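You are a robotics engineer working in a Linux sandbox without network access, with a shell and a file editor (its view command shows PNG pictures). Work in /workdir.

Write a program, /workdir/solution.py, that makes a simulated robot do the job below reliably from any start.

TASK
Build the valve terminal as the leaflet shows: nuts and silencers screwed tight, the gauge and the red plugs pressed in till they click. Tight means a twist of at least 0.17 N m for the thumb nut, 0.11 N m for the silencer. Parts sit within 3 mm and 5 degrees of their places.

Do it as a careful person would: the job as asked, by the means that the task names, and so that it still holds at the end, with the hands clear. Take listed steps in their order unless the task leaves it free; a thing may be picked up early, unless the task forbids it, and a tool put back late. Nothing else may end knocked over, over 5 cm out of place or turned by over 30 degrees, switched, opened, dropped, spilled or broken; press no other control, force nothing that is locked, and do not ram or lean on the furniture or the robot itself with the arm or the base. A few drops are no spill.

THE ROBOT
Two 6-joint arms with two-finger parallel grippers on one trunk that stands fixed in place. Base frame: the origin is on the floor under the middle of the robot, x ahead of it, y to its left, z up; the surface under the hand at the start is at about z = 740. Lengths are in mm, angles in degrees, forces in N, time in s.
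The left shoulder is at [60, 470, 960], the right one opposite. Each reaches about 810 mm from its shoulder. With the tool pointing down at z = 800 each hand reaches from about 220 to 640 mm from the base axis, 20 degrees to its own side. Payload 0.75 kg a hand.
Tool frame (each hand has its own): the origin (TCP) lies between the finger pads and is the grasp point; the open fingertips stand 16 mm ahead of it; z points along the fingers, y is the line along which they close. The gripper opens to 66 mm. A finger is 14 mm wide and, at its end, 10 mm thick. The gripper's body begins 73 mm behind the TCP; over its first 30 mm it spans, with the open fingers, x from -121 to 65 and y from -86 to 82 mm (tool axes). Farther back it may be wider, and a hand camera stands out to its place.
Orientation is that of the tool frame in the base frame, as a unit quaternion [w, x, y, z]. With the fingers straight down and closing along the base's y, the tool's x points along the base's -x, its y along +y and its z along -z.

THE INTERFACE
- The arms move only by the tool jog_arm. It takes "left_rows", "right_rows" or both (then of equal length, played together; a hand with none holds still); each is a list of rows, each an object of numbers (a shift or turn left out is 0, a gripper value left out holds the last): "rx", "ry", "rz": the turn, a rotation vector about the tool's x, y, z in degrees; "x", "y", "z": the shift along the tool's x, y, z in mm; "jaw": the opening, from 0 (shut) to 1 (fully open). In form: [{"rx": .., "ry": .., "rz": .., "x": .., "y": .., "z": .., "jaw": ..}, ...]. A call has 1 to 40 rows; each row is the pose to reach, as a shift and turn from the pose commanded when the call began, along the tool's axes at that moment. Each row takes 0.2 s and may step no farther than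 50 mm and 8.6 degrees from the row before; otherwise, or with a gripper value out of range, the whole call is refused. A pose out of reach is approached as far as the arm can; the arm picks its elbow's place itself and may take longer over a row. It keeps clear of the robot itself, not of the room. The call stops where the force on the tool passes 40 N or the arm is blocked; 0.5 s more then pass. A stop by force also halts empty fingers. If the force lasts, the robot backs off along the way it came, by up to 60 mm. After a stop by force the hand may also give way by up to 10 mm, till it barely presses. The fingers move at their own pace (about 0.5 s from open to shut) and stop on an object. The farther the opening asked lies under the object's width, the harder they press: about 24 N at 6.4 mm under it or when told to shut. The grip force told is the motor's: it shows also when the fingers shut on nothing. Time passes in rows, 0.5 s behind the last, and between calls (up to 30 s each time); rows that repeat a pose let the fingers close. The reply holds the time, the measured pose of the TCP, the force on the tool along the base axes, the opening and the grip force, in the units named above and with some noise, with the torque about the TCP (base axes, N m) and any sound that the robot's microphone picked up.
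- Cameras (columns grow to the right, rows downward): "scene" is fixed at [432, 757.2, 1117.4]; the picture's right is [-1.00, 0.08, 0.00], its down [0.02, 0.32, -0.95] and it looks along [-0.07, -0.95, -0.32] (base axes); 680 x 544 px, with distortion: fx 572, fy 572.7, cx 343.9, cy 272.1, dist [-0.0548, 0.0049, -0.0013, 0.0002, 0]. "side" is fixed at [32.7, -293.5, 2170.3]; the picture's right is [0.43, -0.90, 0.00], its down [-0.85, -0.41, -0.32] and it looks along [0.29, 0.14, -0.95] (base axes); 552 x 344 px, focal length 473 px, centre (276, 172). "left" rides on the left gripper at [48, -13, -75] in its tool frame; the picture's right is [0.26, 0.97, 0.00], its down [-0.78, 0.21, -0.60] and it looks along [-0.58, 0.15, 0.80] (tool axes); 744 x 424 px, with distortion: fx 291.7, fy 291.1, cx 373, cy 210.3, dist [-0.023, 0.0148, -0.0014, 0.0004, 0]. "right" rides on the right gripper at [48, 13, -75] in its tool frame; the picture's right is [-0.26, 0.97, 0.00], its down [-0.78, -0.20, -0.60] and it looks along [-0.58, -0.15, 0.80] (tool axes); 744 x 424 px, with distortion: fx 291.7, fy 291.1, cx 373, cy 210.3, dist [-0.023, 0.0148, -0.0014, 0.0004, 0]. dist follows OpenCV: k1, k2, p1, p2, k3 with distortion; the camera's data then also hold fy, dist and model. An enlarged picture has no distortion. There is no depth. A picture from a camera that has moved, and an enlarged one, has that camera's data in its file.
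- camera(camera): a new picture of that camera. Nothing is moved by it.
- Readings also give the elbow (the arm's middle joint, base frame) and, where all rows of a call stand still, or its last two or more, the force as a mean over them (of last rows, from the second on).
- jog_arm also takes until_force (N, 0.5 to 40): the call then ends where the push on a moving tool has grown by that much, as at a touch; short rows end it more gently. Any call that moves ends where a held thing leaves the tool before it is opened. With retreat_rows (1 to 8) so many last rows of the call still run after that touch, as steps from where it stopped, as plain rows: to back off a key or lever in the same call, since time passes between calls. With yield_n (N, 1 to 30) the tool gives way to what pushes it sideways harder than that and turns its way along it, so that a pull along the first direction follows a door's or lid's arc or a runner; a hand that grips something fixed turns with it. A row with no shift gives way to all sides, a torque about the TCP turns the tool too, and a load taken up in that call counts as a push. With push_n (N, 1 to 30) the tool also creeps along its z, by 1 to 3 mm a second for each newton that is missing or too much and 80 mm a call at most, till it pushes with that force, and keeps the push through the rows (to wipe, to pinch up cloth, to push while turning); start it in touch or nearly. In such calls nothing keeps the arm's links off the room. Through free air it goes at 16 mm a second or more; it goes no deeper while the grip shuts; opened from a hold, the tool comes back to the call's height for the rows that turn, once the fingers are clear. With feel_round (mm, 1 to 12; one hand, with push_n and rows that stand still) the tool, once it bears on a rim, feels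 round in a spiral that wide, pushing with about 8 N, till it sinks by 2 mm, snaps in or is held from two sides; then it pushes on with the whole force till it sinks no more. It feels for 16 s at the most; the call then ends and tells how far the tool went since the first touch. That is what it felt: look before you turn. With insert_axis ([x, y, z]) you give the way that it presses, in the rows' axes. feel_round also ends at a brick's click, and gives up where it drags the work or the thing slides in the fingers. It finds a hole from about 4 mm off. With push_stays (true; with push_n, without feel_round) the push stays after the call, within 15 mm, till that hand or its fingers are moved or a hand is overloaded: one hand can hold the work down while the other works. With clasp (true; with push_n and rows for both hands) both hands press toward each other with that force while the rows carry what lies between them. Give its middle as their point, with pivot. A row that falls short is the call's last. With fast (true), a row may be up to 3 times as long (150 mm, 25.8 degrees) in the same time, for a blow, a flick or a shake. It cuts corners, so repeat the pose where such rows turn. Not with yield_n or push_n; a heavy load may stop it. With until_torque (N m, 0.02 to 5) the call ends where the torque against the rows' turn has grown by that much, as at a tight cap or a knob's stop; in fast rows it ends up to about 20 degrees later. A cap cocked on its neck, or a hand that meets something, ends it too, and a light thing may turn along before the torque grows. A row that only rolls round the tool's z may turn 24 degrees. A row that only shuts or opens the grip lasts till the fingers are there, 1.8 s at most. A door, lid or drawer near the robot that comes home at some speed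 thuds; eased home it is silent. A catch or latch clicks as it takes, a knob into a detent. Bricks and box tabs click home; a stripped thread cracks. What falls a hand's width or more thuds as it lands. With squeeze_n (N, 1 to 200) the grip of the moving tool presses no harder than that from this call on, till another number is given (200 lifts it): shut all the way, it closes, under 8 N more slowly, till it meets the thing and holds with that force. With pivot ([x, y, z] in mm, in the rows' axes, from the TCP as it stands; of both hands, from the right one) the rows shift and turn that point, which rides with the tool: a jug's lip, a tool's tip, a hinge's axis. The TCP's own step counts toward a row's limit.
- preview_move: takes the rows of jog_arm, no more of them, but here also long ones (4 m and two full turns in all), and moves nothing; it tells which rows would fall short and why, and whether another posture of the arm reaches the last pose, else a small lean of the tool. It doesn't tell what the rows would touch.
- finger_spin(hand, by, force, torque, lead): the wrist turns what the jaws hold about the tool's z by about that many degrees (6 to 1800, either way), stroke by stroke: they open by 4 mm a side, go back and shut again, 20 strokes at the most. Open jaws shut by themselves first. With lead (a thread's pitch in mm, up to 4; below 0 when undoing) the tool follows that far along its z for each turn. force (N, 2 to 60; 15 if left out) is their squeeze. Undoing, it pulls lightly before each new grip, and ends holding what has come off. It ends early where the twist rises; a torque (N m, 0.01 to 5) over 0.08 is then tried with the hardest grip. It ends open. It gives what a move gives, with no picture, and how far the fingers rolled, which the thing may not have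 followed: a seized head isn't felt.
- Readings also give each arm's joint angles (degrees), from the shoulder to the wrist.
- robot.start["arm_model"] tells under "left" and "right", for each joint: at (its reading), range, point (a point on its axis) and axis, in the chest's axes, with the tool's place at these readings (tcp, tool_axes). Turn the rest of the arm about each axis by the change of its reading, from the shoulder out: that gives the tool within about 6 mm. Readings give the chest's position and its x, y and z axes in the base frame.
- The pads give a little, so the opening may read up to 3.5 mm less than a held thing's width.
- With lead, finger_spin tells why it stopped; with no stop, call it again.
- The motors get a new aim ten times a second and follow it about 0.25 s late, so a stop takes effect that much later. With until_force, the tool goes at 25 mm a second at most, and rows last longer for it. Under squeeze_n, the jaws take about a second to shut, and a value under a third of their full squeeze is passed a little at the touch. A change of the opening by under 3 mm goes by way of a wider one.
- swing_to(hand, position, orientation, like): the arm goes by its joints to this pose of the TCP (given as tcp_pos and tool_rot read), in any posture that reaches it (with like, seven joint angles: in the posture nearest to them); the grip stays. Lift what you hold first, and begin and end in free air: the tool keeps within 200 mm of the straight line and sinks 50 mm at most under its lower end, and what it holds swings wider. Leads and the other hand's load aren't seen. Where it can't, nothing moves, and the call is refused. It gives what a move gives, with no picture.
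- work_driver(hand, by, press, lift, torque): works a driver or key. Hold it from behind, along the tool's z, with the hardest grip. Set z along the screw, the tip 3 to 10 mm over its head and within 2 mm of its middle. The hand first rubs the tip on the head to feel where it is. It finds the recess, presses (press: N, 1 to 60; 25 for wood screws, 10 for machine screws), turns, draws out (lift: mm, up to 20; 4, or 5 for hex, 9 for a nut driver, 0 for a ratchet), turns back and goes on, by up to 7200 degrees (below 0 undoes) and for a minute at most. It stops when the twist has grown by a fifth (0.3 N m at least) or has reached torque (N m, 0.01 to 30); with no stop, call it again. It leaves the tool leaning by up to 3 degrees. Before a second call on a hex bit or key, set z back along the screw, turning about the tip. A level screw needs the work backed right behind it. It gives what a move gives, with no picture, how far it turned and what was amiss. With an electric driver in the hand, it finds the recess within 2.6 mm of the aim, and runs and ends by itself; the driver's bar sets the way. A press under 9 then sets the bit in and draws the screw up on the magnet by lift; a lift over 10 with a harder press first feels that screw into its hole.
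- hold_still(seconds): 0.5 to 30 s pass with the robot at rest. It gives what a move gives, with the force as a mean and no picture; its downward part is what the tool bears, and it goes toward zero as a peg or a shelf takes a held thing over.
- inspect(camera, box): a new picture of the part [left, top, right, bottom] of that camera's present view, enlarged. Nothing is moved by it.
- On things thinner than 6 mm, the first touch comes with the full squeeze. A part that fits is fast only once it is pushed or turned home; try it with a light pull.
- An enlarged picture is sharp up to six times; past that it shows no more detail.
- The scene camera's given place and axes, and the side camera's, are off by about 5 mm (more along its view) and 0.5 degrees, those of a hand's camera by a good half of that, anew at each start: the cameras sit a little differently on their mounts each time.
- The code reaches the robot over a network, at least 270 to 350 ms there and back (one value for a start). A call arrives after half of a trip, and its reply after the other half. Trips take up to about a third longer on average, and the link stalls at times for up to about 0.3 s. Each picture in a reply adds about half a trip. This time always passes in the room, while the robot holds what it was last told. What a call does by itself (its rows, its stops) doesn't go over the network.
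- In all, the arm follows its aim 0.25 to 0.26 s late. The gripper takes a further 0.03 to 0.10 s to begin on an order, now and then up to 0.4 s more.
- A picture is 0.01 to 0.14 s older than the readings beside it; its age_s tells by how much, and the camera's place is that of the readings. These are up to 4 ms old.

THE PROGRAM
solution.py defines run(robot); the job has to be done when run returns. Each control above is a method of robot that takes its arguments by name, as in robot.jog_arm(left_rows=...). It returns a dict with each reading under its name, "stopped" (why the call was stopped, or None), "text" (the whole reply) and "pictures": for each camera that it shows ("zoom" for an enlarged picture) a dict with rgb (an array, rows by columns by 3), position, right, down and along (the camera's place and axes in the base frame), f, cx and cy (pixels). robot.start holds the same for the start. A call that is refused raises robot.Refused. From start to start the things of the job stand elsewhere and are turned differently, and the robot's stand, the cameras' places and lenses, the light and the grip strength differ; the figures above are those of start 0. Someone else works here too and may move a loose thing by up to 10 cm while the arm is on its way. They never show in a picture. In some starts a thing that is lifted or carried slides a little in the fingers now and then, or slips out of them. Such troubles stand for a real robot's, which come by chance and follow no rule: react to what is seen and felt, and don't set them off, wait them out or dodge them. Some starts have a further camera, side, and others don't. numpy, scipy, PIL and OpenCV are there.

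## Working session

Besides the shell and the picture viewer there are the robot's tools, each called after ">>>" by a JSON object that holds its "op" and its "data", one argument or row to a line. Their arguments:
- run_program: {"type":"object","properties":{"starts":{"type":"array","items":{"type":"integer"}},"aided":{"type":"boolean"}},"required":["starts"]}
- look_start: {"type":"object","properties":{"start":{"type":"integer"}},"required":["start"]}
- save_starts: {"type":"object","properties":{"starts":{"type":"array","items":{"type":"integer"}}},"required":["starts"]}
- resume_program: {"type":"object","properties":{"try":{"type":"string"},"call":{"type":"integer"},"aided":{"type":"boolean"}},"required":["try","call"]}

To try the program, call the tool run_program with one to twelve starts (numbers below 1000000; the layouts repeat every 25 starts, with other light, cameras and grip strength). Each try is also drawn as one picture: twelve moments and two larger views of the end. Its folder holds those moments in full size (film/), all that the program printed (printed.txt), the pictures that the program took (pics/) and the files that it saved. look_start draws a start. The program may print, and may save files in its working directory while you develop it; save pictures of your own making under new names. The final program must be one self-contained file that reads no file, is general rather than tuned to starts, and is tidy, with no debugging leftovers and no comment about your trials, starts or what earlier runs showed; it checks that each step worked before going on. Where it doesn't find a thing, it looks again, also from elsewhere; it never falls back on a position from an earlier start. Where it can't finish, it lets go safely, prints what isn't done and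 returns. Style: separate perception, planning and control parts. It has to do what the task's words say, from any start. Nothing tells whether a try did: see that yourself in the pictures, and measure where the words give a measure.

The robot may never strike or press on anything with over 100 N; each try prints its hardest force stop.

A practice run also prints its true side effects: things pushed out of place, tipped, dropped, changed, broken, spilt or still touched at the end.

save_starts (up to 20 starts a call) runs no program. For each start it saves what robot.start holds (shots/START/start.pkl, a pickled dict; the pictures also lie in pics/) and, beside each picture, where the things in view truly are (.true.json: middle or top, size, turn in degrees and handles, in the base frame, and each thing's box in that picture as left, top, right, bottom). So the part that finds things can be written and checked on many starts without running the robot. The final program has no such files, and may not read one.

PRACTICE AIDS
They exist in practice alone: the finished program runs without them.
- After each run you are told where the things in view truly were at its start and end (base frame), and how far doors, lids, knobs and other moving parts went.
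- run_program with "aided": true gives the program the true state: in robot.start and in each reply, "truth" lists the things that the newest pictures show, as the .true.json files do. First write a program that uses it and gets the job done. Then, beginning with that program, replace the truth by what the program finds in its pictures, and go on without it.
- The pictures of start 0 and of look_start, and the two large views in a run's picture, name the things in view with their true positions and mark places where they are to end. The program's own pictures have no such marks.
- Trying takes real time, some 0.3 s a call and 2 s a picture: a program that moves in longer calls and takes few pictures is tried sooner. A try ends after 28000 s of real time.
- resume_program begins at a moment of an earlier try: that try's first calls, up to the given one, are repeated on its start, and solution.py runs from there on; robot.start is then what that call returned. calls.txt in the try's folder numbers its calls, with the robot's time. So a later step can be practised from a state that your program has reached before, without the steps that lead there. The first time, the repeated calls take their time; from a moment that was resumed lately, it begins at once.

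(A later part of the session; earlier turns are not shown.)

```bash
cd /workdir && cat src/50_plan.py src/60_arm.py
```

```text
# ======================================================================================
# Planning: clear ways for the hands
# ======================================================================================

FINGER_POINTS = skin(finger_solids(0), 8)
HOUSING_POINTS = skin(HOUSING, 26)


def finger_points(opening):
    return FINGER_POINTS + np.outer(np.sign(FINGER_POINTS[:, 1]), Y) * opening / 2


class Terrain:
    """Maps of how high things stand, seen from above, with their outlines widened by three margins."""

    TIGHT, NEAR, WIDE = 1.0, 6.0, 13.0
    CORNER, SIZE = np.array([100, -900]), np.array([950, 1500])

    def __init__(self, bodies):
        pieces = [apply(body.frame, np.r_[solid.bottom, solid.top])
                  for body in bodies + [Body(DECK, np.eye(4))] for solid in body.shape.solids if not solid.painted]
        self.maps = {margin: np.full(self.SIZE[::-1], TABLE_TOP, np.float32)
                     for margin in (self.TIGHT, self.NEAR, self.WIDE)}
        for corners in sorted(pieces, key=lambda corners: corners[:, 2].max()):
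            outline = cv2.convexHull(np.round(corners[:, :2] - self.CORNER).astype(np.int32))
            for margin, heights in self.maps.items():
                cv2.fillConvexPoly(heights, outline, corners[:, 2].max())
                cv2.polylines(heights, [outline], True, corners[:, 2].max(), int(2 * margin))

    def height(self, points, margin):
        x, y = (np.clip(points[..., axis] + (0.5 - self.CORNER[axis]), 0, self.SIZE[axis] - 1).astype(int)
                for axis in (0, 1))
        return self.maps[margin][y, x]

    def gap(self, points, margin):
        """How high above the terrain the lowest point of each set stays."""
        return np.min(points[..., 2] - self.height(points, margin), axis=-1)

    def lift(self, points):
        """How far each set of points must rise to pass over all that is known, and over any part that has been moved."""
        return 12 - np.minimum(self.gap(points, self.WIDE), points[..., 2].min(-1) - TABLE_TOP - 45)

    def crowding(self, tools, opening, give=0.0):
        """A cost for each pose of a hand that comes down from above; infinite where it would touch something."""
        costs = np.full(len(tools), np.inf)
        for first in range(0, len(tools), 2000):
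            chosen = np.arange(first, min(first + 2000, len(tools)))
            chosen = chosen[self.gap(apply(tools[chosen], HOUSING_POINTS), self.WIDE) > 6 - give]
            fingers = apply(tools[chosen], finger_points(opening))
            costs[chosen] = np.where(self.gap(fingers, self.TIGHT) > -give,
                                     np.clip((2.5 - self.gap(fingers, self.NEAR)) / 6, 0, 1), np.inf)
        return costs


def route(terrain, linkage, start, goal, points):
    """Poses of the tool from one set of joint angles to another, lifted so that `points` of it stay clear."""
    count = int(np.abs((goal - start) * [2, 2, 2, 1, 1, 0.7]).max() / 5) + 2
    tools = np.array([linkage.forward(joints) for joints in np.linspace(start, goal, count)])
    floor = uniform_filter1d(maximum_filter1d(tools[:, 2, 3] + terrain.lift(apply(tools, points)), 9), 7)
    return raised(tools, np.maximum(floor - tools[:, 2, 3], 0))


def view_pose(calibration, hand, target, distance, yaw, tilt):
    """A pose of the hand in which its camera sees the target above the fingers, leaned till the arm reaches it."""
    tool = hand_pose((0, 0, 0), yaw if hand == "right" else -yaw, tilt)
    tool = moved(tool, -apply(tool @ calibration.mount(hand), distance * unit(np.array([0, -0.4, 1]))))
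    sideways = unit(np.cross(target - calibration.linkages[hand].shoulder, Z))
    tools = pose(target) @ turned(sideways, np.arange(0, 45, 5)) @ tool
    joints = calibration.joints_for(hand, tools)
    return tools[np.argmax((joints[:, 2] > 35) & (joints[:, 4] > 15))]


# ======================================================================================
# Planning: grasps, and where to set a part down when no one grasp brings it to its seat
# ======================================================================================

@dataclass
class Grasp:
    """The tool's pose in a part's frame, and the part's width between the fingers."""
    tool: np.ndarray
    width: float


@dataclass
class Pick:
    """How to take a part: the hand, its pose and its opening on the way down, and how the part will sit in it."""
    hand: str
    tool: np.ndarray
    opening: float
    grasp: Grasp
    cost: float


@functools.cache
def grasps_of(kind):
    """All grasps to choose from: the tool's poses, the widths, and a cost that favours a deep hold."""
    tools, widths, costs = [], [], []
    for pinch in kind.pinches:
        closing = pose(rotation=turn_between(Y, pinch.axis))
        across = kind.is_round and pinch.axis[2] == 0
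        flips = yawed(np.arange(0, 360, 15)) @ closing if across else closing @ yawed([0, 180])
        extra = np.hypot(*pinch.point[:2]) / 10 + 2 * (kind.is_round and not across)
        for overlap, cost in ((10.0, 0.0), (5.5, 0.2), (1.7, 0.7)):
            leans = turned(Y, np.arange(0, 360, 7.5)) @ pose((0, 0, overlap - FINGERTIP))
            more = (pose(pinch.point) @ flips[:, None] @ leans).reshape(-1, 4, 4)
            tools.append(more)
            widths += [pinch.width] * len(more)
            costs += [cost + extra] * len(more)
    return np.concatenate(tools), np.array(widths), np.array(costs)


def strain(joints, tools):
    """A cost for each posture: a stretched arm and a slanting hand are less exact."""
    _, shoulder, elbow, forearm, pitch, roll = np.abs(np.moveaxis(joints, -1, 0))
    slant = np.degrees(np.arccos(np.clip(-tools[..., 2, 2], -1, 1)))
    cost = (np.maximum(75 - elbow, 0) / 30) ** 2 + (slant / 45) ** 2 + (forearm / 90) ** 2 + (roll / 330) ** 2
    cost += np.maximum(shoulder - 64, 0) ** 2 / 10
    possible = (shoulder < 69.2) & (elbow > 26) & (elbow < 155) & (forearm < 90) & (abs(pitch - 66) < 50) & (roll < 160)
    return np.where(possible, cost, np.inf)


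class Plan:
    """The cheapest chain of picks and placings that brings a loose part to its step's seat.

    `places` are the poses in which the part may be let go, the seats first, and `to_go` is what it costs from there.
    Without a step, any free place will do that lies away from the part `away_from`."""

    STOP_COST = 2.5
    SEAT_WEIGHT = 3.0
    PICK_ROOM, SEAT_ROOM = 16.0, 8.0

    def __init__(self, world, part, step, away_from=None):
        self.part, self.step, self.kind, self.away_from = part, step, part.kind, away_from
        self.calibration, self.station = world.calibration, world.station
        self.terrain = Terrain(world.bodies(without=part))
        self.grasps, self.widths, self.grasp_costs = grasps_of(self.kind)
        seats = np.zeros((0, 4, 4))
        if step is not None:
            seats = world.station @ step.seat @ yawed(np.arange(0, 360, self.kind.alike or 15))
        self.seats = len(seats)
        self.places = np.concatenate([seats, self._stops(world.station)])
        self.to_go = np.where((np.arange(len(self.places)) < self.seats) | (step is None), 0.0, np.inf)
        costs = self._place_costs(self.grasps, self.widths) + self.grasp_costs / 2
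        for _ in range(4):
            self.onward = np.min(costs + self.to_go[:, None], axis=1)
            self.to_go = np.minimum(self.to_go, self.STOP_COST + np.min(costs + self.onward[:, None], axis=(0, 2)))

    def _stops(self, station):
        """Free poses on the mat, at spots that are handy for the left hand, for the right one and for both."""
        spots = apply(station, grid(np.arange(MAT_X[0] + 45, 300, 15), np.arange(-520, MAT_Y[1] - 60, 15),
                                    [-MANIFOLD_HEIGHT]))
        room = np.concatenate([circle(radius, 0) for radius in np.arange(5, min(self.kind.shape.radius, 25) + 18, 10)])
        spots = spots[self.terrain.gap(spots[:, None] + room, Terrain.WIDE) > -2]
        if self.away_from is not None:
            spots = spots[np.linalg.norm(spots - self.away_from.frame[:3, 3], axis=1) > self.away_from.kind.shape.radius + 90]
        left, right = (np.linalg.norm((spots - linkage.shoulder)[:, :2], axis=1)
                       for linkage in self.calibration.linkages.values())
        detour = np.linalg.norm(spots - station[:3, 3], axis=1) / 4
        rests = self.kind.rests()
        frames = (yawed(np.arange(0, 360, 30))[:, None] @ rests[:1 if self.part.frame[2, 2] > 0.9 else 2]).reshape(-1, 4, 4)
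        outline, stops = skin(self.kind.shape.solids, 12), []
        for awkwardness in (np.abs(left - 430) + detour, np.abs(right - 430) + detour, np.maximum(left, right)):
            taken = []
            for spot in spots[np.argsort(awkwardness)]:
                if all(np.linalg.norm(spot - other) > 55 for other in taken):
                    points = apply(moved(frames, spot), outline)
                    on_mat = apply(inverse(station), points)[..., 0].min(1) > MAT_X[0] - 0.25 * self.kind.shape.radius
                    free = on_mat & (self.terrain.height(points, Terrain.WIDE).max(1) < spot[2] + 2)
                    stops += list(moved(frames[free], spot))
                    taken += [spot] * int(free.any())
                    if len(taken) == 2:
                        break
        return np.reshape(stops, (-1, 4, 4))

    def _costs(self, frames, grasps, openings, slant, give=0.0):
        """Costs by hand, frame and grasp of the hand being there, slanting by at most so much."""
        costs = np.full((len(HANDS), len(frames), len(grasps)), np.inf)
        upright = frames[:, 2, :3] @ grasps[:, :3, 2].T < -np.cos(np.radians(slant))
        level = np.abs(frames[:, 2, :3] @ grasps[:, :3, 1].T) < 0.13 + 0.1 * give
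        for opening in np.unique(openings):
            frame, grasp = np.nonzero(upright & level & (openings == opening))
            tools = frames[frame] @ grasps[grasp]
            strains = np.array([strain(self.calibration.joints_for(hand, tools), tools) for hand in HANDS])
            reached = np.isfinite(strains).any(0)
            strains[:, reached] += self.terrain.crowding(tools[reached], min(opening, FULL_OPENING), give)
            costs[:, frame, grasp] = strains
        return costs

    def _place_costs(self, grasps, widths, give=0.0):
        stops = self._costs(self.places[self.seats:], grasps, widths + self.PICK_ROOM, 58, give)
        if self.step is None:
            return stops
        slant = (31 if self.step.fixing == "set" else 2) + 2 * give
        seats = self._costs(self.places[:self.seats], grasps, widths + self.SEAT_ROOM, slant, give) * self.SEAT_WEIGHT
        if self.step.fixing == "screw":
            seats += 3 * np.isinf(seats).mean(1, keepdims=True)
        return np.concatenate([seats, stops], axis=1)

    def _poses_when_held(self):
        """Where the part may be once the fingers have shut, each with the least opening and a cost.

        A long part that is out of reach as it lies is taken askew: the closing fingers turn it and rake it in."""
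        frame, shape = self.part.frame, self.kind.shape
        yield frame, 0.0, 0.0
        if self.kind.is_round or frame[2, 2] < 0.9:
            return
        middle, outline = apply(frame, shape.middle), skin(shape.solids, 12)
        narrow = self.kind.pinches[0]
        for size, side, rake in itertools.product((0, 10, 20, 30, 40), (1, -1), (0, 1, -1)):
            sine, cosine = np.sin(np.radians(size)), np.cos(np.radians(size))
            spare = FULL_OPENING / 2 - (narrow.width / 2 + 18 * sine) / cosine - 5
            shift = rake * spare * about(Z, side * size) @ frame[:3, :3] @ narrow.axis
            sweep = pose(middle + np.linspace(0 * Z, shift, 12)) @ yawed(np.linspace(0, side * size, 12)) @ moved(frame, -middle)
            if spare > 0 and self.terrain.gap(apply(sweep[3:], outline), Terrain.NEAR).min() > -3:
                yield sweep[-1], FULL_OPENING, 1.5 + size / 10 + abs(rake) / 2

    def pick(self, hands_now):
        """The best way to take the part, or None. `hands_now` gives the pose in which each hand is."""
        best = None
        for frame, opening, cost in self._poses_when_held():
            if best is not None and best.cost < cost + 3:
                continue
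            openings = np.clip(self.widths + self.PICK_ROOM, opening, FULL_OPENING)
            costs = cost + self._costs(frame[None], self.grasps, openings, 58)[:, 0] + self.onward + self.grasp_costs / 2
            if opening:
                costs[:, self.widths != self.widths[0]] = np.inf
            tools = frame @ self.grasps
            for index, hand in enumerate(HANDS):
                likeness = np.einsum("nij,ij->n", tools[:, :3, :3], hands_now[hand][:3, :3])
                costs[index] += 0.15 * np.sqrt(np.maximum(3 - likeness, 0))
            index, grasp = np.unravel_index(costs.argmin(), costs.shape)
            if costs[index, grasp] < (np.inf if best is None else best.cost):
                best = Pick(HANDS[index], tools[grasp], openings[grasp], Grasp(self.grasps[grasp], self.widths[grasp]),
                            costs[index, grasp])
        return best

    def place(self, hand, grasp):
        """Where to bring the part as it is held now, and whether that is its seat; None when nowhere will do."""
        costs = self._place_costs(grasp.tool[None], np.array([grasp.width]), give=1.5)[HANDS.index(hand), :, 0]
        index = np.argmin(costs + np.minimum(self.to_go, 100))
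        return (self.places[index], index < self.seats) if np.isfinite(costs[index]) else (None, False)

    def free_roll(self, tool, opening, least, most):
        """The widest range of rolls, between these limits, that the open hand can make from this pose."""
        rolls = np.r_[np.arange(0, least, -5)[:0:-1], np.arange(0, most, 5)]
        blocked = np.isinf(self.terrain.crowding(tool @ yawed(rolls), opening, give=1.0))
        return max(rolls[blocked & (rolls < 0)] + 5, default=rolls[0]), min(rolls[blocked & (rolls > 0)] - 5, default=rolls[-1])


# ======================================================================================
# Control: one arm, whose joints rest short of their aim by their friction
# ======================================================================================

class Trouble(Exception):
    """Something did not go as planned."""


def quaternion(rotation):
    x, y, z, w = Rotation.from_matrix(rotation).as_quat()
    return [float(w), float(x), float(y), float(z)]


class Arm:
    """`aim` is what the joints were last told, `joints` what they read, and `tool` is where the hand truly is."""

    RUN_UP = np.array([0.4, 0.7, 0.8, 0.8, 0.8, 0.8])
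    STIFFNESS = np.array([1.5, 4.6, 4.0, 0.25, 0.65, 0.25])
    MOST_SHOULDER = 69.8
    REFUSED = "refused"

    def __init__(self, robot, hand, calibration):
        self.robot, self.hand, self.calibration = robot, hand, calibration
        self.linkage = calibration.linkages[hand]
        self._read(robot.start)
        self.aim = self.joints
        self.way = np.ones(6)
        self.lag_rising = np.array([-0.15, 0.25, -0.1, -0.25, -0.25, -0.25])
        self.lag_falling = np.array([0.15, 2.3, 0.85, 0.25, 0.25, 0.25])

    def _read(self, reply):
        coarse = np.delete(reply[self.hand + "_joint angles"], 2)
        fine = self.linkage.backward(read_pose(reply, self.hand), coarse)
        self.joints = coarse if np.abs(fine - coarse).max() > 1 else fine
        self.opening = reply[self.hand + "_gripper_width"]
        self.torque = np.array(reply[self.hand + "_wrist_torque"])
        self.heard = str(reply.get("heard") or "")

    @property
    def tool(self):
        return self.calibration.tool(self.hand, self.joints)

    def joints_for(self, tools):
        return self.calibration.joints_for(self.hand, tools)

    def _lag(self, way):
        return np.where(way > 0, self.lag_rising, self.lag_falling)

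    def _within_range(self, aim):
        return np.clip(aim, [-170, -100, 16, -170, 5, -172], [170, self.MOST_SHOULDER, 172, 170, 124, 172])

    def jog(self, rows, **options):
        reply = self.robot.jog_arm(**{self.hand + "_rows": rows}, **options)
        self._read(reply)
        return reply["stopped"]

    def _settle(self, stopped, aim):
        """Takes note of the aim with which a move ended; one that was stopped or fell short is a trouble."""
        self.aim = aim
        if stopped or np.abs(self.joints - aim).max() > 8:
            self.aim = self.joints
            self._swing_to(self.slack_aim())
            raise Trouble(f"the {self.hand} arm did not get where it should ({stopped or 'it fell short'})")

    def _swing_to(self, aim):
        """Returns why the move was stopped or refused, if it was."""
        tool = self.linkage.forward(aim)
        try:
            reply = self.robot.swing_to(hand=self.hand, position=tool[:3, 3].tolist(),
                                        orientation=quaternion(tool[:3, :3]), like=np.insert(aim, 2, 0).tolist())
        except self.robot.Refused:
            return self.REFUSED
        self._read(reply)
        self.aim = self.joints if reply["stopped"] else aim
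        return reply["stopped"]

    def play(self, aims, opening=None):
        """Sends joint aims as rows, with more rows between those that lie far apart."""
        steps, last = [], self.aim
        for aim in map(self._within_range, aims):
            tools = [self.linkage.forward(joints) for joints in np.linspace(last, aim, 5)]
            change = 4 * np.max([np.abs(pose_twist(inverse(a) @ b)) for a, b in itertools.pairwise(tools)], axis=0)
            count = int(max(np.linalg.norm(change[:3]) / 44, np.linalg.norm(change[3:]) / 7.7,
                            np.abs(aim - last).max() / 8)) + 1
            steps += list(np.linspace(last, aim, count + 1)[1:])
            last = aim
        for first in range(0, len(steps), 40):
            back = inverse(self.linkage.forward(self.aim))
            rows = [dict(zip(("x", "y", "z", "rx", "ry", "rz"), pose_twist(back @ self.linkage.forward(aim)).tolist()))
                    for aim in steps[first:first + 40]]
            if opening is not None:
                rows[0]["jaw"] = float(np.clip(opening / FULL_OPENING, 0, 1))
            self._settle(self.jog(rows), steps[first:first + 40][-1])

    def swing(self, aim):
        """Aims at these joint angles by the robot's own means, which is more exact than rows and makes the aim known."""
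        aim = self._within_range(aim)
        stopped = self._swing_to(aim)
        if stopped == self.REFUSED:
            self.play([aim] * 2)
        else:
            self._settle(stopped, aim)

    def follow(self, path, opening=None):
        """Follows joint angles, each joint's aim leading it by its lag."""
        aims, turning_point = [], self.joints
        for joints in path:
            self.way = np.where((joints - turning_point) * self.way < -0.15, -self.way, self.way)
            turning_point = np.where((joints - turning_point) * self.way > 0, joints, turning_point)
            aims.append(joints - self._lag(self.way))
        self.play(aims + aims[-1:], opening)

    def go_straight(self, tool, step=9.0):
        begin = self.tool
        change = pose_twist(inverse(begin) @ tool)
        count = int(max(np.linalg.norm(change[:3]) / step, np.linalg.norm(change[3:]) / 5)) + 1
        self.follow([self.joints_for(begin @ twist_pose(change * share)) for share in np.linspace(0, 1, count + 1)[1:]])

    def travel(self, tools, goal, opening=None):
        """Goes straight up to the first pose, along them all and straight down to the goal."""
        if tools[0, 2, 3] > self.tool[2, 3] + 4:
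            self.go_straight(tools[0])
        self.follow(self.joints_for(tools[1:]), opening)
        if tools[-1, 2, 3] > goal[2, 3] + 2:
            self.go_straight(goal)

    def _jacobian(self, tip):
        """How one degree of each joint shifts the tip (a point in the tool's frame) and turns the tool."""
        twists = self.linkage.twists(self.joints + self.calibration.offsets(self.hand))
        return adjoint(pose(-apply(self.tool, tip))) @ twists

    def arrive(self, tool, tip):
        """Comes to the pose with a short run-up that leaves all joints ready to go on downward.

        Waist and forearm are left ready for opposite sides, so that `steer` can go either way."""
        goal = self.joints_for(tool)
        way = np.where(self.joints_for(raised(tool, -10)) - goal < -0.05, -1.0, 1.0)
        shifts = self._jacobian(tip)[:3]
        way[:3] = -way[3] * np.sign(shifts[:, 0] @ shifts[:, 3]), 1, 1
        self.swing(goal - way * self.RUN_UP - self._lag(-way))
        self.swing(goal - self._lag(way))
        self.way, lag = way, np.clip(self.joints - self.aim, self._lag(way) - 0.7, self._lag(way) + 0.7)
        self.lag_rising = np.where(way > 0, lag, self.lag_rising)
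        self.lag_falling = np.where(way < 0, lag, self.lag_falling)
        note("arrive", self.miss(tool, tip), self.joints - goal, self.joints - self.aim)

    def miss(self, tool, tip):
        """The shift of the tip and the turn that would bring the hand to the pose, in the base frame."""
        now = self.tool
        return np.r_[apply(tool, tip) - apply(now, tip), turn_vector(tool[:3, :3] @ now[:3, :3].T)]

    def steer(self, tool, tip, lever):
        """Steps toward a near pose without turning any joint back. An error of yaw counts as at `lever` mm."""
        weights = np.array([1, 1, 0.4, 0.5, 0.5, np.radians(max(lever, 15))])
        steps = nnls(weights[:, None] * self._jacobian(tip) * self.way, weights * self.miss(tool, tip))[0]
        self.swing(self.aim + steps * self.way)
        note("steer", self.miss(tool, tip))

    def descend(self, tool, tip, lever, to=0.0, give=3.0):
        """Steers down till the tip is `to` mm above its place in that pose, or till something holds it back by `give`
        mm. Returns the height that is left."""
        height, held_back = -self.miss(tool, tip)[2], 0.0
        for _ in range(20):
            if height < to + 0.5 or held_back > give:
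                break
            wanted = max(to, height - np.clip(0.55 * (height - to), 2.2, 12))
            self.steer(raised(tool, wanted), tip, lever)
            step, height = height - wanted, -self.miss(tool, tip)[2]
            held_back = held_back + height - wanted if height - wanted > 0.5 * step else 0.0
        return height

    def slack_aim(self):
        """The aim at which the arm stays where it is and presses on nothing."""
        return self.joints - (self.lag_rising + self.lag_falling) / 2

    def leaning_aim(self, force):
        """The aim at which the arm is ready to sink and presses down with about that force."""
        aim = self.slack_aim()
        aim[1] = self.joints[1] - self.lag_rising[1]
        return aim - np.degrees(self._jacobian(np.zeros(3))[2]) / 1000 * force / self.STIFFNESS

    def grip(self, opening):
        self.play([self.aim] * 2, opening)

    def roll(self, by):
        """Rolls the hand about its own axis, and returns the torque with which it then pushes on that way."""
        count = int(np.ceil(abs(by) / 22))
        rows = [{"rz": float(by * min(index + 1, count) / count)} for index in range(count + 1)]
        self._settle(self.jog(rows), self.aim + np.r_[0, 0, 0, 0, 0, by * self.linkage.sense[5]])
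        return -np.sign(by) * self.torque @ self.tool[:3, 2]

    def feel_in(self, force):
        """Lets the robot feel round for a hole and push the part in; returns what was heard meanwhile."""
        self.jog([{}] * 3, push_n=force, feel_round=3)
        heard = self.heard
        self.swing(self.slack_aim())
        return heard
```

```bash
cd /workdir && cat src/70_skills.py src/80_job.py exp/dev.py exp/main.py exp/cfg.py
```

```text
# ======================================================================================
# Control: what one hand does with its camera's help
# ======================================================================================

class Hand:
    """`part` is what the hand holds, by `grasp`."""

    PARKING = {"left": hand_pose((330, 420, 1030)), "right": hand_pose((330, -480, 1030))}
    OFFSETS = ((0, 0, 0), (0, 0, 0), (0.9, 0, 0), (-0.9, 0, 0), (0, 0.9, 0), (0, -0.9, 0))
    PUSH, MOST_STROKES, LONGEST_STROKE = 12.0, 40, 300.0

    def __init__(self, robot, name, world):
        self.name, self.world = name, world
        self.arm = Arm(robot, name, world.calibration)
        self.eye = Eye(robot, self.arm, world)
        self.part, self.grasp = None, None

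    @property
    def tip(self):
        """The held part's foot in the tool's frame."""
        return inverse(self.grasp.tool)[:3, 3]

    @property
    def lever(self):
        return 0.0 if self.part.kind.is_round else self.part.kind.shape.radius * 0.7

    def _outline(self, opening):
        points = [finger_points(opening), HOUSING_POINTS]
        if self.part is not None:
            points.append(apply(inverse(self.grasp.tool), skin(self.part.kind.shape.solids, 10)))
        return np.concatenate(points)

    def move_to(self, tool, opening=None, stay_clear=False):
        """Goes to the pose over all that is known, or to a clear pose straight above it."""
        arm, offsets = self.arm, self.world.calibration.offsets(self.name)
        terrain = Terrain(self.world.bodies(without=self.part))
        points = self._outline(max(arm.opening, opening or 0))
        if stay_clear:
            tool = raised(tool, max(terrain.lift(apply(tool, points)), 0))
        arm.travel(route(terrain, arm.linkage, arm.joints + offsets, arm.joints_for(tool) + offsets, points),
                   tool, opening)

    def park(self):
        if np.linalg.norm(self.arm.miss(self.PARKING[self.name], np.zeros(3))[:3]) > 60:
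            self.move_to(self.PARKING[self.name])

    def look_at(self, part, pick):
        """Where the part lies, as seen on the way to that pick."""
        self.move_to(pick.tool @ pose((0, 0, -60)), FULL_OPENING, stay_clear=True)
        frame = self.eye.loose_part(part)
        if frame is None:
            raise Trouble(f"the {part.kind.name} is not where it was")
        return frame

    def pick_up(self, part, pick, tool):
        """Shuts the fingers on the part with the hand at `tool`, lifts it and sees how it is held."""
        arm, centre = self.arm, np.zeros(3)
        above = 6 - Terrain(self.world.bodies()).gap(apply(tool, finger_points(pick.opening)), Terrain.WIDE)
        self.move_to(raised(tool, above), pick.opening)
        arm.arrive(raised(tool, above), centre)
        height = arm.descend(tool, centre, 20)
        if height > 2.5:
            raise Trouble(f"the fingers met something beside the {part.kind.name}")
        miss = inverse(tool) @ arm.tool
        arm.grip(0)
        note("gripped", arm.opening, pick.grasp.width, pose_twist(miss))
        if not -4.5 < arm.opening - pick.grasp.width < (9 if pick.opening == FULL_OPENING else 2.5):
            arm.grip(pick.opening)
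            raise Trouble(f"the fingers did not shut on the {part.kind.name} as they should")
        self.part, self.grasp = part, Grasp(pick.grasp.tool @ pose(miss[:3, 3] * [1, 0, 1]), pick.grasp.width)
        self.move_to(raised(arm.tool, 30), stay_clear=True)
        self._look_at_load()

    def _look_at_load(self, over_station=False):
        """Renews the grasp from a new picture, and returns the station's pose in it."""
        if self.arm.opening < self.grasp.width - 5:
            raise Trouble(f"the {self.part.kind.name} has left the fingers")
        tool, station = self.eye.held_part(self.part, self.grasp, over_station)
        if tool is None:
            raise Trouble(f"the {self.part.kind.name} does not show in the fingers")
        note("held", pose_twist(inverse(self.grasp.tool) @ tool))
        self.grasp = Grasp(tool, self.grasp.width)
        return self.world.station if station is None else station

    def let_go(self, room):
        """Takes the load off the part, opens the fingers by that much and rises clear."""
        arm = self.arm
        arm.swing(arm.slack_aim())
        self.part.frame = arm.tool @ inverse(self.grasp.tool)
        arm.grip(self.grasp.width + room)
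        self.part = None
        self.move_to(raised(arm.tool, 30), stay_clear=True)

    def set_down(self, frame):
        """Stands the held part on a free spot."""
        self.move_to(frame @ self.grasp.tool, stay_clear=True)
        self._look_at_load()
        tool = frame @ self.grasp.tool
        self.move_to(raised(tool, 14))
        self.arm.arrive(raised(tool, 10), self.tip)
        note("set down", self.arm.descend(tool, self.tip, self.lever, to=-5, give=1.5))
        self.let_go(Plan.PICK_ROOM)

    def install(self, plan, frame):
        """Brings the held part into its seat, which `frame` is in the plan, fixes it there and lets go."""
        step, seat = plan.step, inverse(plan.station) @ frame
        fix = {"set": self._set, "press": self._press, "screw": self._screw}[step.fixing]
        for offset in self.OFFSETS:
            tool = self._line_up(step, moved(seat, offset))
            if fix(plan, seat, tool):
                self.let_go(Plan.SEAT_ROOM)
                return
        raise Trouble(f"the {step.kind.name} does not go in")

    def _line_up(self, step, seat):
        """Brings the part close over the way into its seat; returns the hand's pose at which it would be home."""
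        arm = self.arm
        self.move_to(raised(self.world.station @ seat @ self.grasp.tool, step.entry), stay_clear=True)
        tool = self._look_at_load(over_station=True) @ seat @ self.grasp.tool
        arm.arrive(raised(tool, -arm.miss(tool, self.tip)[2] - 4), self.tip)
        arm.descend(tool, self.tip, self.lever, to=step.entry + 7)
        return self._look_at_load(over_station=True) @ seat @ self.grasp.tool

    def _offset_from(self, seat):
        """Where the held part is seen to be, in the frame of its seat."""
        station = self._look_at_load(over_station=True)
        offset = pose_twist(inverse(station @ seat) @ self.arm.tool @ inverse(self.grasp.tool))
        note("offset", offset)
        return offset

    def _set(self, plan, seat, tool):
        """Lowers the part over its pins or studs."""
        entry = plan.step.entry
        if self.arm.descend(tool, self.tip, self.lever, to=entry - 4, give=2.5) > entry - 2.5:
            self._offset_from(seat)
            return False
        self.arm.descend(tool, self.tip, self.lever, to=-2, give=6)
        offset = self._offset_from(seat)
        return np.hypot(*offset[:2]) < 2 and offset[2] < 1.8 and np.abs(offset[3:]).max() < 3.5

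    def _press(self, plan, seat, tool):
        """Presses the part into its port till it clicks."""
        self.arm.descend(tool, self.tip, self.lever, to=plan.step.entry - 3, give=1.5)
        heard = self.arm.feel_in(self.PUSH)
        offset = self._offset_from(seat)
        return "snap" in heard

    def _screw(self, plan, seat, tool):
        """Sets the part on its thread and turns it, stroke by stroke, till the fingers slip on it."""
        arm, step = self.arm, plan.step
        if arm.descend(tool, self.tip, self.lever, to=2, give=2) > step.entry - 3:
            arm.feel_in(self.PUSH)
        offset = self._offset_from(seat)
        if np.hypot(*offset[:2]) > 1.8 or offset[2] > step.entry - 1.2:
            return False
        opening = self.grasp.width + Plan.SEAT_ROOM
        roll = arm.joints[5] * arm.linkage.sense[5]
        least, most = plan.free_roll(tool, opening, -168 - roll, 168 - roll)
        stroke, by, friction = min(most - least, self.LONGEST_STROKE), most, np.inf
        note("window", least, most)
        for count in range(self.MOST_STROKES):
            arm.swing(arm.leaning_aim(1.5))
            twist = arm.roll(by)
            note("stroke", by, twist, friction, -arm.miss(tool, self.tip)[2], arm.miss(tool, np.zeros(3))[:2], arm.opening, arm.heard)
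            if twist - friction > step.twist:
                return True
            arm.swing(arm.slack_aim())
            arm.grip(opening)
            friction, by = arm.roll(-stroke), stroke
            arm.grip(0)
            if count > 9: return True
        return False


# ======================================================================================
# The job
# ======================================================================================

class Job:
    STATION_VIEWS = ((340, 20, 0), (240, 70, 10), (230, -30, -10), (230, 45, 30), (200, 110, 0),
                     (300, -10, 15), (280, 90, -10), (260, 0, -15), (320, 45, 10))
    TABLE_VIEWS = {"left": ((350, 150, 0, -20), (400, 150, 0, -10), (450, 300, -30, -20)),
                   "right": ((250, 0, 0, -10), (400, -225, 60, -10), (400, -300, 0, -20), (400, -375, 60, -20),
                             (500, -375, 60, -20), (350, -525, 0, -20))}
    VIEW_CHANGES = ((0, 0, 0, 0), (-30, 40, -45, 12), (30, -40, 40, 8))
    ATTEMPTS, MOST_STOPS = 6, 4

    def __init__(self, robot):
        self.world = World(Calibration(robot.start))
        self.hands = {name: Hand(robot, name, self.world) for name in HANDS}

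    def use(self, name):
        """That hand, once the other is out of its way."""
        for hand in self.hands.values():
            if hand.name != name:
                hand.park()
        return self.hands[name]

    def calibrate(self):
        """Finds the station, and from several views of it learns where each hand truly is."""
        calibration = self.world.calibration
        for hand in self.hands.values():
            hand.arm.swing(hand.arm.joints_for(Hand.PARKING[hand.name]))
        for name in HANDS[::-1]:
            hand = self.use(name)
            for view in self.STATION_VIEWS:
                target = apply(self.world.station, (-30 if calibration.sightings else -60, 0, 0))
                hand.move_to(view_pose(calibration, name, target, *view), FULL_OPENING)
                hand.eye.shoot()
                hand.eye.station()
                if calibration.knows(name) == 5:
                    break
            if calibration.knows(name) < 3:
                raise Trouble(f"the {name} camera does not find the manifold")
        note("calibration", calibration.values.reshape(5, 6))

    def survey(self, kind):
        """Looks the table over, and again from elsewhere while no part of that kind is found."""
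        views = []
        for change in self.VIEW_CHANGES:
            for name, places in self.TABLE_VIEWS.items():
                hand = self.use(name)
                for x, y, yaw, tilt in np.add(places, change):
                    hand.move_to(hand_pose((x, y, 1010), yaw, tilt), FULL_OPENING)
                    views.append(hand.eye.view())
            self.world.take_stock(views)
            if any(part.kind is kind for part in self.world.loose):
                return
            views = []
        raise Trouble(f"no {kind.name} is to be seen")

    def _best_pick(self, plan):
        return plan.pick({name: hand.arm.tool for name, hand in self.hands.items()})

    def _take(self, plan):
        """Looks at the plan's part from near by and picks it up; returns the hand that holds it."""
        part, pick, sunk = plan.part, self._best_pick(plan), 0.0
        for _ in range(3):
            if pick is None:
                break
            frame = self.use(pick.hand).look_at(part, pick)
            sunk = min(0.0, apply(frame, part.kind.shape.corners)[:, 2].min() - TABLE_TOP)
            note("seen", part.kind.name, pose_twist(inverse(part.frame) @ frame), sunk)
            part.frame, before, pick = raised(frame, -sunk), pick, self._best_pick(plan)
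            if pick is not None and pick.hand == before.hand and angle_between(pick.tool[:3, 0], before.tool[:3, 0]) < 35:
                break
        if pick is None:
            raise Trouble(f"the {part.kind.name} can't be grasped where it lies")
        note("pick", pick.hand, pick.cost, pose_twist(pick.grasp.tool), pick.grasp.width, pick.opening, pick.tool[:3, 3], pick.tool[:3, 2])
        hand = self.use(pick.hand)
        hand.pick_up(part, pick, raised(pick.tool, sunk))
        return hand

    def _bring(self, plan):
        """Moves the plan's part to where the plan ends, by way of stops if need be; returns the hand that did it."""
        for _ in range(self.MOST_STOPS + 1):
            hand = self._take(plan)
            frame, is_seat = plan.place(hand.name, hand.grasp)
            if frame is None:
                raise Trouble(f"there is no place for the {plan.kind.name} as it is held")
            if is_seat:
                hand.install(plan, frame)
                return hand
            hand.set_down(frame)
            if plan.step is None:
                return hand
        raise Trouble(f"the {plan.kind.name} does not come to its seat")

    def _plan_for(self, step):
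        """A plan for the handiest loose part of the step's kind; a neighbour that bars all grasps is put aside."""
        plans = [Plan(self.world, part, step) for part in self.world.loose if part.kind is step.kind]
        costs = [getattr(self._best_pick(plan), "cost", np.inf) for plan in plans]
        plan = plans[int(np.argmin(costs))]
        if np.isinf(min(costs)):
            self._bring(Plan(self.world, self.world.neighbour(plan.part), None, away_from=plan.part))
            plan = Plan(self.world, plan.part, step)
        return plan

    def _check(self, hand, step, part=None):
        """Whether the step's part is seen in its seat."""
        frame, seat = hand.eye.seated_part(step, without=part or step)
        if frame is None:
            return False
        offset = inverse(seat) @ frame
        turned_by = (heading(offset[:, 0]) + step.kind.alike / 2) % step.kind.alike - step.kind.alike / 2 if step.kind.alike else 0
        note("check", step.kind.name, pose_twist(offset))
        return np.linalg.norm(offset[:3, 3]) < 2.5 and angle_between(offset[:3, 2], Z) < 4.5 and abs(turned_by) < 4.5

    def recover(self):
        """Leaves both hands empty and clear of the table."""
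        for hand in self.hands.values():
            if hand.part is not None and hand.arm.opening > hand.grasp.width - 5:
                frame, _ = Plan(self.world, hand.part, None).place(hand.name, hand.grasp)
                hand.set_down(frame)
            hand.part = None

    def do(self, step):
        """Brings one part into its seat, starting afresh from a new look at the table after any trouble."""
        stale = False
        for _ in range(self.ATTEMPTS):
            try:
                if stale or not any(part.kind is step.kind for part in self.world.loose):
                    self.recover()
                    self.survey(step.kind)
                plan = self._plan_for(step)
                hand = self._bring(plan)
                if not self._check(hand, step, plan.part):
                    raise Trouble(f"the {step.kind.name} does not sit right")
                self.world.loose.remove(plan.part)
                self.world.seated.append(step)
                note("DONE", step.kind.name)
                return
            except Trouble as trouble:
                print(f"Trouble: {trouble}.")
                note("TROUBLE", trouble)
                stale = True
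                if DEV_STOP: break
        raise Trouble(f"the {step.kind.name} could not be put {step.where}")


def job(robot):
    job = Job(robot)
    try:
        job.calibrate()
        for step in STEPS:
            job.do(step)
    except Trouble as trouble:
        print(f"Stopped: {trouble}.")
    for hand in job.hands.values():
        hand.park()
    for step in STEPS:
        if step not in job.world.seated:
            print(f"Not done: the {step.kind.name} {step.where}.")
            break


# ---- development only ----
import pickle, time, traceback
np.set_printoptions(precision=2, suppress=True, linewidth=200)
NOTES = []
CLOCK = [0, 0.0]
def note(*a):
    import io
    s = io.StringIO(); print('[%d %.0f]' % tuple(CLOCK), *[round(x, 2) if isinstance(x, float) else x for x in a], file=s); NOTES.append(s.getvalue())
def pack(reply):
    r = dict(reply)
    if r.get('pictures'):
        r['pictures'] = {k: {**{a: b for a, b in p.items() if a != 'rgb'}, 'png': cv2.imencode('.png', np.ascontiguousarray(p['rgb'][:, :, ::-1]), [cv2.IMWRITE_PNG_COMPRESSION, 1])[1]} for k, p in r['pictures'].items()}
    return r
def unpack(reply):
    r = dict(reply)
    if r.get('pictures'):
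        r['pictures'] = {k: {**p, 'rgb': cv2.imdecode(p['png'], 1)[:, :, ::-1]} for k, p in r['pictures'].items()}
    return r
class EndOfLog(BaseException): pass
def load_log(run):
    import glob
    with open(glob.glob('/workdir/runs/%s*/log.pkl' % run)[0], 'rb') as f:
        while True:
            try: x = pickle.load(f)
            except EOFError: return
            if isinstance(x, list): yield from x
            else: yield x
class Recorder:
    """Logs calls; the first `upto` calls are answered from an old log."""
    def __init__(s, robot, old=None, upto=0):
        s.robot, s.old, s.upto, s.n = robot, old, upto, 0
        s.start = unpack(next(old)[2]) if old else robot.start
        s.Refused = robot.Refused if robot else ValueError
        s.file = open('log.pkl', 'wb') if robot else None
        s.write(('start', {}, pack(s.start)))
    def write(s, entry):
        s.n += 1
        if s.file: pickle.dump(entry, s.file); s.file.flush()
    def __getattr__(s, name):
        def call(**kw):
            n = s.n; CLOCK[0] = n
            if n <= s.upto:
                entry = next(s.old, None)
                if entry is None: raise EndOfLog()
                if entry[0] != name: note('REPLAY DIFFERS', n, name, entry[0]); print(NOTES[-1]); raise EndOfLog()
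                s.write(entry); r = entry[2]
                if isinstance(r, str): raise s.Refused(r)
                r = unpack(r)
            else:
                if s.robot is None: raise EndOfLog()
                try: r = getattr(s.robot, name)(**kw)
                except s.Refused as e:
                    s.write((name, kw, str(e))); note('REFUSED', name, e); raise
                s.write((name, kw, pack(r)))
            if 'time' in r: CLOCK[1] = r['time']
            extra = [l for l in r.get('text', '').split('\n') if l and not l.startswith(('time', 'left_', 'right_', 'chest', 'left joints allow', 'right joints allow', 'truth', 'stops so far'))]
            if extra and name not in ('camera', 'inspect'): note('TEXT', name, ' | '.join(extra)[:400])
            return r
        return call
REPLAY = None
def dev_run(robot, job):
    old, upto = (load_log(REPLAY[0]), REPLAY[1]) if REPLAY else (None, 0)
    rec = Recorder(robot, old, upto)
    try: job(rec)
    except EndOfLog: pass
    except Exception: note(traceback.format_exc()); print(traceback.format_exc()[-400:])
    finally:
        note('CPU', time.process_time())
        if robot is not None: open('notes.txt', 'w').write(''.join(NOTES))
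    return rec
DEV_STOP = True
DRAW = None
SHAPE_NAMES = {id(MANIFOLD): 'manifold', **{id(k.shape): k.name for k in KINDS}}
def draw(pic, bodies, others, up):
    im = pic.rgb[:, :, ::-1].copy()
    for i, b in enumerate(bodies):
        s = sample_edges(pic, b, bodies[:i] + bodies[i + 1:] + others, up, 3, 1)
        for p, c in zip(s.pixels, s.contrast):
            q = np.round(p).astype(int); im[q[1], q[0]] = (0, 255, 255) if np.linalg.norm(c) > 10 else (255, 0, 255)
    return im
def note_fit(eye, shape, guess, fit, others):
    note('fit', SHAPE_NAMES[id(shape)], fit.support, fit.samples, pose_twist(inverse(guess) @ fit.frame))
    if DRAW and DRAW[0] <= CLOCK[0] <= DRAW[1]:
        for k, pic in enumerate(eye.pictures):
            cv2.imwrite('/workdir/tmp/v/%04d_%d_%s_%d.png' % (CLOCK[0], len(NOTES), SHAPE_NAMES[id(shape)].split()[0], k), draw(pic, [Body(shape, fit.frame)], others, inverse(eye.camera)[:3, 2]))
def run(robot): dev_run(robot, job)
DEV_STOP = False
Job.ATTEMPTS = 3
```

```bash
cd /workdir && ls -ld --time-style=full-iso runs/* | awk '{print $7, $9}' | cut -c1-8,19-; ls runs/024_start7; for r in 020 021 022 023 024; do for d in runs/${r}_*; do echo $d $(tail -1 $d/calls.txt | cut -c1-80); done; done
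```

```text
10:42:06 runs/002_start1
10:46:37 runs/004_start0
10:52:54 runs/005_start0
10:59:09 runs/006_start0
11:14:49 runs/007_start0
11:14:44 runs/007_start3
11:14:53 runs/007_start7
11:24:45 runs/008_start0
11:22:43 runs/008_start3
11:28:48 runs/009_start0
11:40:34 runs/010_start0
11:48:58 runs/011_start0
11:58:28 runs/012_start0
12:01:23 runs/013_start0
12:03:37 runs/014_start0
12:05:37 runs/015_start0
12:12:09 runs/016_start0
12:23:28 runs/017_start25
12:23:43 runs/017_start26
12:23:07 runs/017_start27
12:23:23 runs/017_start28
12:23:22 runs/017_start29
12:23:43 runs/017_start30
12:23:11 runs/017_start31
12:23:25 runs/017_start32
12:23:47 runs/017_start33
12:23:07 runs/017_start34
12:23:07 runs/017_start35
12:23:00 runs/017_start36
12:32:56 runs/018_start0
12:37:21 runs/019_start37
12:37:52 runs/019_start38
12:37:31 runs/019_start39
12:37:24 runs/019_start41
12:37:01 runs/019_start42
12:37:21 runs/019_start44
12:37:33 runs/019_start45
12:37:52 runs/019_start48
14:04:40 runs/020_start0
14:19:05 runs/021_start0
14:55:21 runs/022_start3
15:15:01 runs/022_start5
15:03:56 runs/022_start7
15:38:17 runs/023_start7
15:47:05 runs/024_start7
calls.txt
film
film.png
log.pkl
notes.txt
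pics
printed.txt
solution.py
runs/020_start0 311 592.5 s jog_arm
runs/021_start0 336 680.0 s jog_arm
runs/022_start3 607 1130.2 s jog_arm
runs/022_start5 960 1663.2 s jog_arm
runs/022_start7 710 1344.6 s jog_arm
runs/023_start7 487 823.4 s jog_arm
runs/024_start7 564 935.9 s camera
```

View /workdir/start0/pics/000_scene.png

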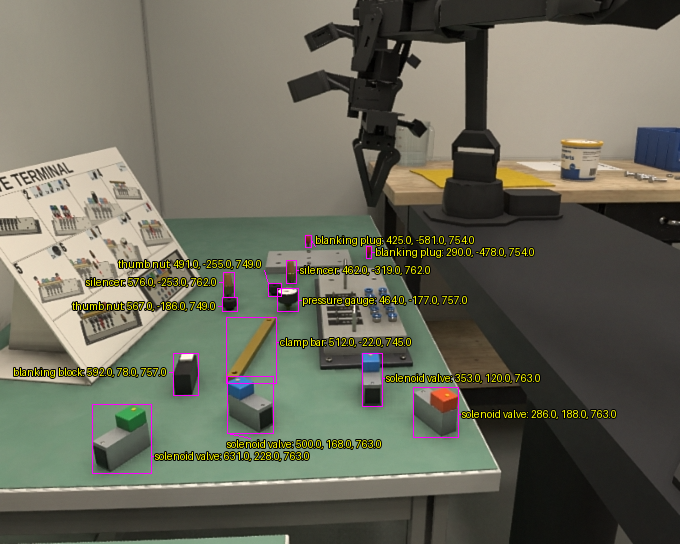

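```bash
cd /workdir && cat exp/n1.py; ./nt 024 0 9999 | head -120
```

```text
def job(robot):
    S = unpack(next(load_log('022_start7'))[2]); C = Calibration(S); A = Arm.__new__(Arm)
    A.robot, A.hand, A.calibration, A.linkage = robot, 'left', C, C.linkages['left']
    A._read(robot.start if 'left_tcp_pos' in robot.start else robot.hold_still(seconds=0.5))
    A.aim, A.way = A.joints, np.ones(6)
    A.lag_rising = np.array([-0.15, 0.25, -0.1, -0.25, -0.25, -0.25]); A.lag_falling = np.array([0.15, 2.3, 0.85, 0.25, 0.25, 0.25])
    def st(tag): note(tag, A.tool[:3, 3], 'q5', A.joints[5], 'T', A.torque[2], 'w', A.opening, A.heard)
    def truth():
        r = robot.camera(camera='scene')
        note('   truth', [(t['name'][:5], t['centre'][2], t['yaw'], t['tilt']) for t in r.get('truth', []) if t['name'] in ('clamp bar', 'thumb nut') and t['centre'][2] > 790])
    def roll(by): A.swing(A.aim + np.r_[0, 0, 0, 0, 0, by * A.linkage.sense[5]])
    A.swing(A.slack_aim()); st('start'); T0 = A.tool
    A.swing(A.leaning_aim(1.5)); roll(130); st('fwd'); turned_by = 130
    def regrip():
        A.swing(A.slack_aim()); A.grip(40)
        A.swing(np.r_[A.aim[:5], 150]); st('back')
        T = raised(T0, 8 - min(turned_by / 360, 6)) @ yawed(-37.5 - 150)
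        m = A.miss(T, np.zeros(3))
        if not -3 < m[2] < 1.5 or np.hypot(*m[:2]) > 2.5:
            A.go_straight(raised(T, 16)); A.arrive(raised(T, 12), np.zeros(3)); A.descend(T, np.zeros(3), 20); st('again')
        A.grip(0); st('shut')
    for k in range(6):
        regrip(); A.swing(A.slack_aim()); roll(305); turned_by += 305; st('fwd %d' % turned_by)
        if k > 3: truth()
    for k in range(2):
        regrip()
        for j in range(10):
            A.swing(A.slack_aim()); roll(30); turned_by += 30; st('fwd %d' % turned_by); truth()
            if A.torque[2] > 0.2: break
        else: continue
        break
    for j in range(4):
        if A.joints[5] < -150: break
        roll(10); st('more'); truth()
    A.swing(A.slack_aim()); A.grip(40); A.go_straight(raised(A.tool, 40)); truth()
[1 720] start [414.6 49. 839.2] q5 -37.53 T 0.02 w 23.6 
[3 724] fwd [414.5 49.4 838.7] q5 -166.9 T 0.02 w 23.6 
[6 732] back [414.1 48.6 838.7] q5 149.81 T 0.01 w 40.3 
[11 738] again [414.2 50.6 846.1] q5 150.08 T 0.04 w 40.3 
[12 739] shut [414.8 48.6 844.3] q5 150.22 T 0.01 w 23.7 
[14 746] fwd 435 [415.7 48.8 843.2] q5 -154.32 T 0.13 w 23.8 
[17 753] back [416.5 47.7 846.3] q5 149.56 T -0.08 w 39.6 
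[18 755] shut [415.2 47. 846.4] q5 149.81 T -0.02 w 23.6 
[20 761] fwd 740 [416.7 48.2 846.1] q5 -154.98 T 0.08 w 23.6 
[23 769] back [417.2 47.5 848.] q5 149.62 T -0.07 w 40.0 
[28 775] again [413.6 49.2 843.6] q5 149.98 T -0.03 w 40.0 
[29 776] shut [414.5 50.6 841.8] q5 150.01 T 0.0 w 23.7 
[31 783] fwd 1045 [413.6 49.9 840.9] q5 -154.78 T 0.13 w 23.6 
[34 790] back [413.5 50.1 839.9] q5 149.8 T -0.02 w 39.5 
[40 798] again [414.8 49.7 844.5] q5 149.88 T -0.03 w 39.5 
[41 799] shut [414.5 51.2 841.] q5 150.02 T 0.02 w 23.3 
[43 806] fwd 1350 [413.5 49.7 840.4] q5 -154.26 T 0.11 w 23.4 
[46 813] back [414.5 49.4 841.6] q5 149.88 T -0.06 w 40.4 
[52 820] again [414.7 49.4 843.3] q5 150.11 T -0.03 w 40.4 
[53 822] shut [414.8 49.4 843.1] q5 150.17 T -0.01 w 23.2 
[55 828] fwd 1655 [415.1 48.9 842.2] q5 -154.4 T 0.05 w 23.1 
[56 828] truth [('clamp', 811.0, -90.0, 0), ('thumb', 827.0, -71.0, 0)]
[59 836] back [415.3 48.3 843.3] q5 149.72 T -0.06 w 40.4 
[60 838] shut [414.8 47.9 843.3] q5 150.1 T -0.01 w 23.4 
[62 844] fwd 1960 [416.1 48.4 842.3] q5 -154.46 T 0.13 w 23.3 
[63 844] truth [('clamp', 811.0, -90.0, 0), ('thumb', 826.0, -12.0, 0)]
[66 852] back [416.5 48.5 841.5] q5 149.97 T -0.03 w 40.6 
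[67 854] shut [414.8 47.5 841.6] q5 149.84 T -0.01 w 23.2 
[69 856] fwd 1990 [414.3 47.4 841.1] q5 120.55 T 0.08 w 23.3 
[70 856] truth [('clamp', 811.0, -90.0, 0), ('thumb', 826.0, -38.0, 0)]
[72 860] fwd 2020 [413.8 48. 841.1] q5 91.09 T 0.04 w 23.3 
[73 860] truth [('clamp', 811.0, -90.0, 0), ('thumb', 826.0, -67.0, 0)]
[75 863] fwd 2050 [413.3 48.7 841.2] q5 61.79 T 0.08 w 23.3 
[76 863] truth [('clamp', 811.0, -90.0, 0), ('thumb', 826.0, -97.0, 0)]
[78 867] fwd 2080 [413.4 49.6 841.1] q5 32.11 T 0.06 w 23.3 
[79 867] truth [('clamp', 811.0, -90.0, 0), ('thumb', 826.0, -126.0, 0)]
[81 870] fwd 2110 [414. 50.1 841.1] q5 2.41 T 0.06 w 23.2 
[82 870] truth [('clamp', 811.0, -90.0, 0), ('thumb', 826.0, -156.0, 0)]
[84 873] fwd 2140 [414.8 50.7 841.3] q5 -27.12 T 0.06 w 23.2 
[85 873] truth [('clamp', 811.0, -90.0, 0), ('thumb', 826.0, 175.0, 0)]
[87 876] fwd 2170 [415. 50.6 841.1] q5 -56.56 T 0.04 w 23.2 
[88 876] truth [('clamp', 811.0, -90.0, 0), ('thumb', 825.0, 146.0, 0)]
[90 880] fwd 2200 [415.8 50.3 841.5] q5 -86.11 T 0.05 w 23.3 
[91 880] truth [('clamp', 811.0, -90.0, 0), ('thumb', 825.0, 116.0, 0)]
[93 883] fwd 2230 [416.3 49.4 841.3] q5 -115.6 T 0.02 w 23.3 
[94 883] truth [('clamp', 811.0, -90.0, 0), ('thumb', 825.0, 86.0, 0)]
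[96 886] fwd 2260 [416.2 48.8 841.1] q5 -145.24 T 0.07 w 23.3 
[97 886] truth [('clamp', 812.0, -90.0, 1), ('thumb', 825.0, 57.0, 0)]
[100 894] back [416.4 49. 841.] q5 149.8 T -0.11 w 40.3 
[101 896] shut [414.9 48.2 840.7] q5 149.75 T 0.06 w 23.5 
[103 899] fwd 2290 [414.5 48.1 840.7] q5 120.25 T 0.05 w 23.5 
[104 899] truth [('clamp', 812.0, -90.0, 1), ('thumb', 825.0, 29.0, 0)]
[106 902] fwd 2320 [414.2 48.3 840.5] q5 90.69 T 0.06 w 23.6 
[107 902] truth [('clamp', 812.0, -90.0, 1), ('thumb', 825.0, -2.0, 0)]
[109 905] fwd 2350 [414. 48.8 840.5] q5 60.87 T 0.03 w 23.4 
[110 905] truth [('clamp', 813.0, -90.0, 2), ('thumb', 825.0, -32.0, 0)]
[112 908] fwd 2380 [414. 49.2 840.4] q5 31.63 T 0.07 w 23.4 
[113 908] truth [('clamp', 813.0, -90.0, 2), ('thumb', 825.0, -62.0, 0)]
[115 912] fwd 2410 [414.3 49.5 840.4] q5 2.46 T 0.07 w 23.4 
[116 912] truth [('clamp', 814.0, -90.0, 2), ('thumb', 825.0, -92.0, 0)]
[118 915] fwd 2440 [414.8 50. 840.8] q5 -27.04 T 0.09 w 23.4 
[119 915] truth [('clamp', 814.0, -90.0, 3), ('thumb', 825.0, -121.0, 0)]
[121 918] fwd 2470 [415.2 50. 840.7] q5 -56.6 T 0.04 w 23.4 
[122 918] truth [('clamp', 814.0, -90.0, 3), ('thumb', 825.0, -151.0, 0)]
[124 922] fwd 2500 [415.4 49.6 840.7] q5 -86.18 T 0.03 w 23.4 
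[125 922] truth [('clamp', 815.0, -90.0, 3), ('thumb', 825.0, 179.0, 0)]
[127 925] fwd 2530 [415.6 49.2 840.6] q5 -115.39 T 0.08 w 23.4 
[128 925] truth [('clamp', 815.0, -90.0, 3), ('thumb', 825.0, 149.0, 0)]
[130 928] fwd 2560 [415.5 49.1 840.5] q5 -144.73 T 0.09 w 23.4 
[131 928] truth [('clamp', 815.0, -90.0, 4), ('thumb', 824.0, 120.0, 0)]
[132 930] more [415.5 48.9 840.5] q5 -154.78 T 0.07 w 23.4 
[133 930] truth [('clamp', 815.0, -90.0, 4), ('thumb', 824.0, 110.0, 0)]
[137 936] truth [('clamp', 815.0, -90.0, 4), ('thumb', 824.0, 110.0, 0)]
[137 936] CPU 4.51
```

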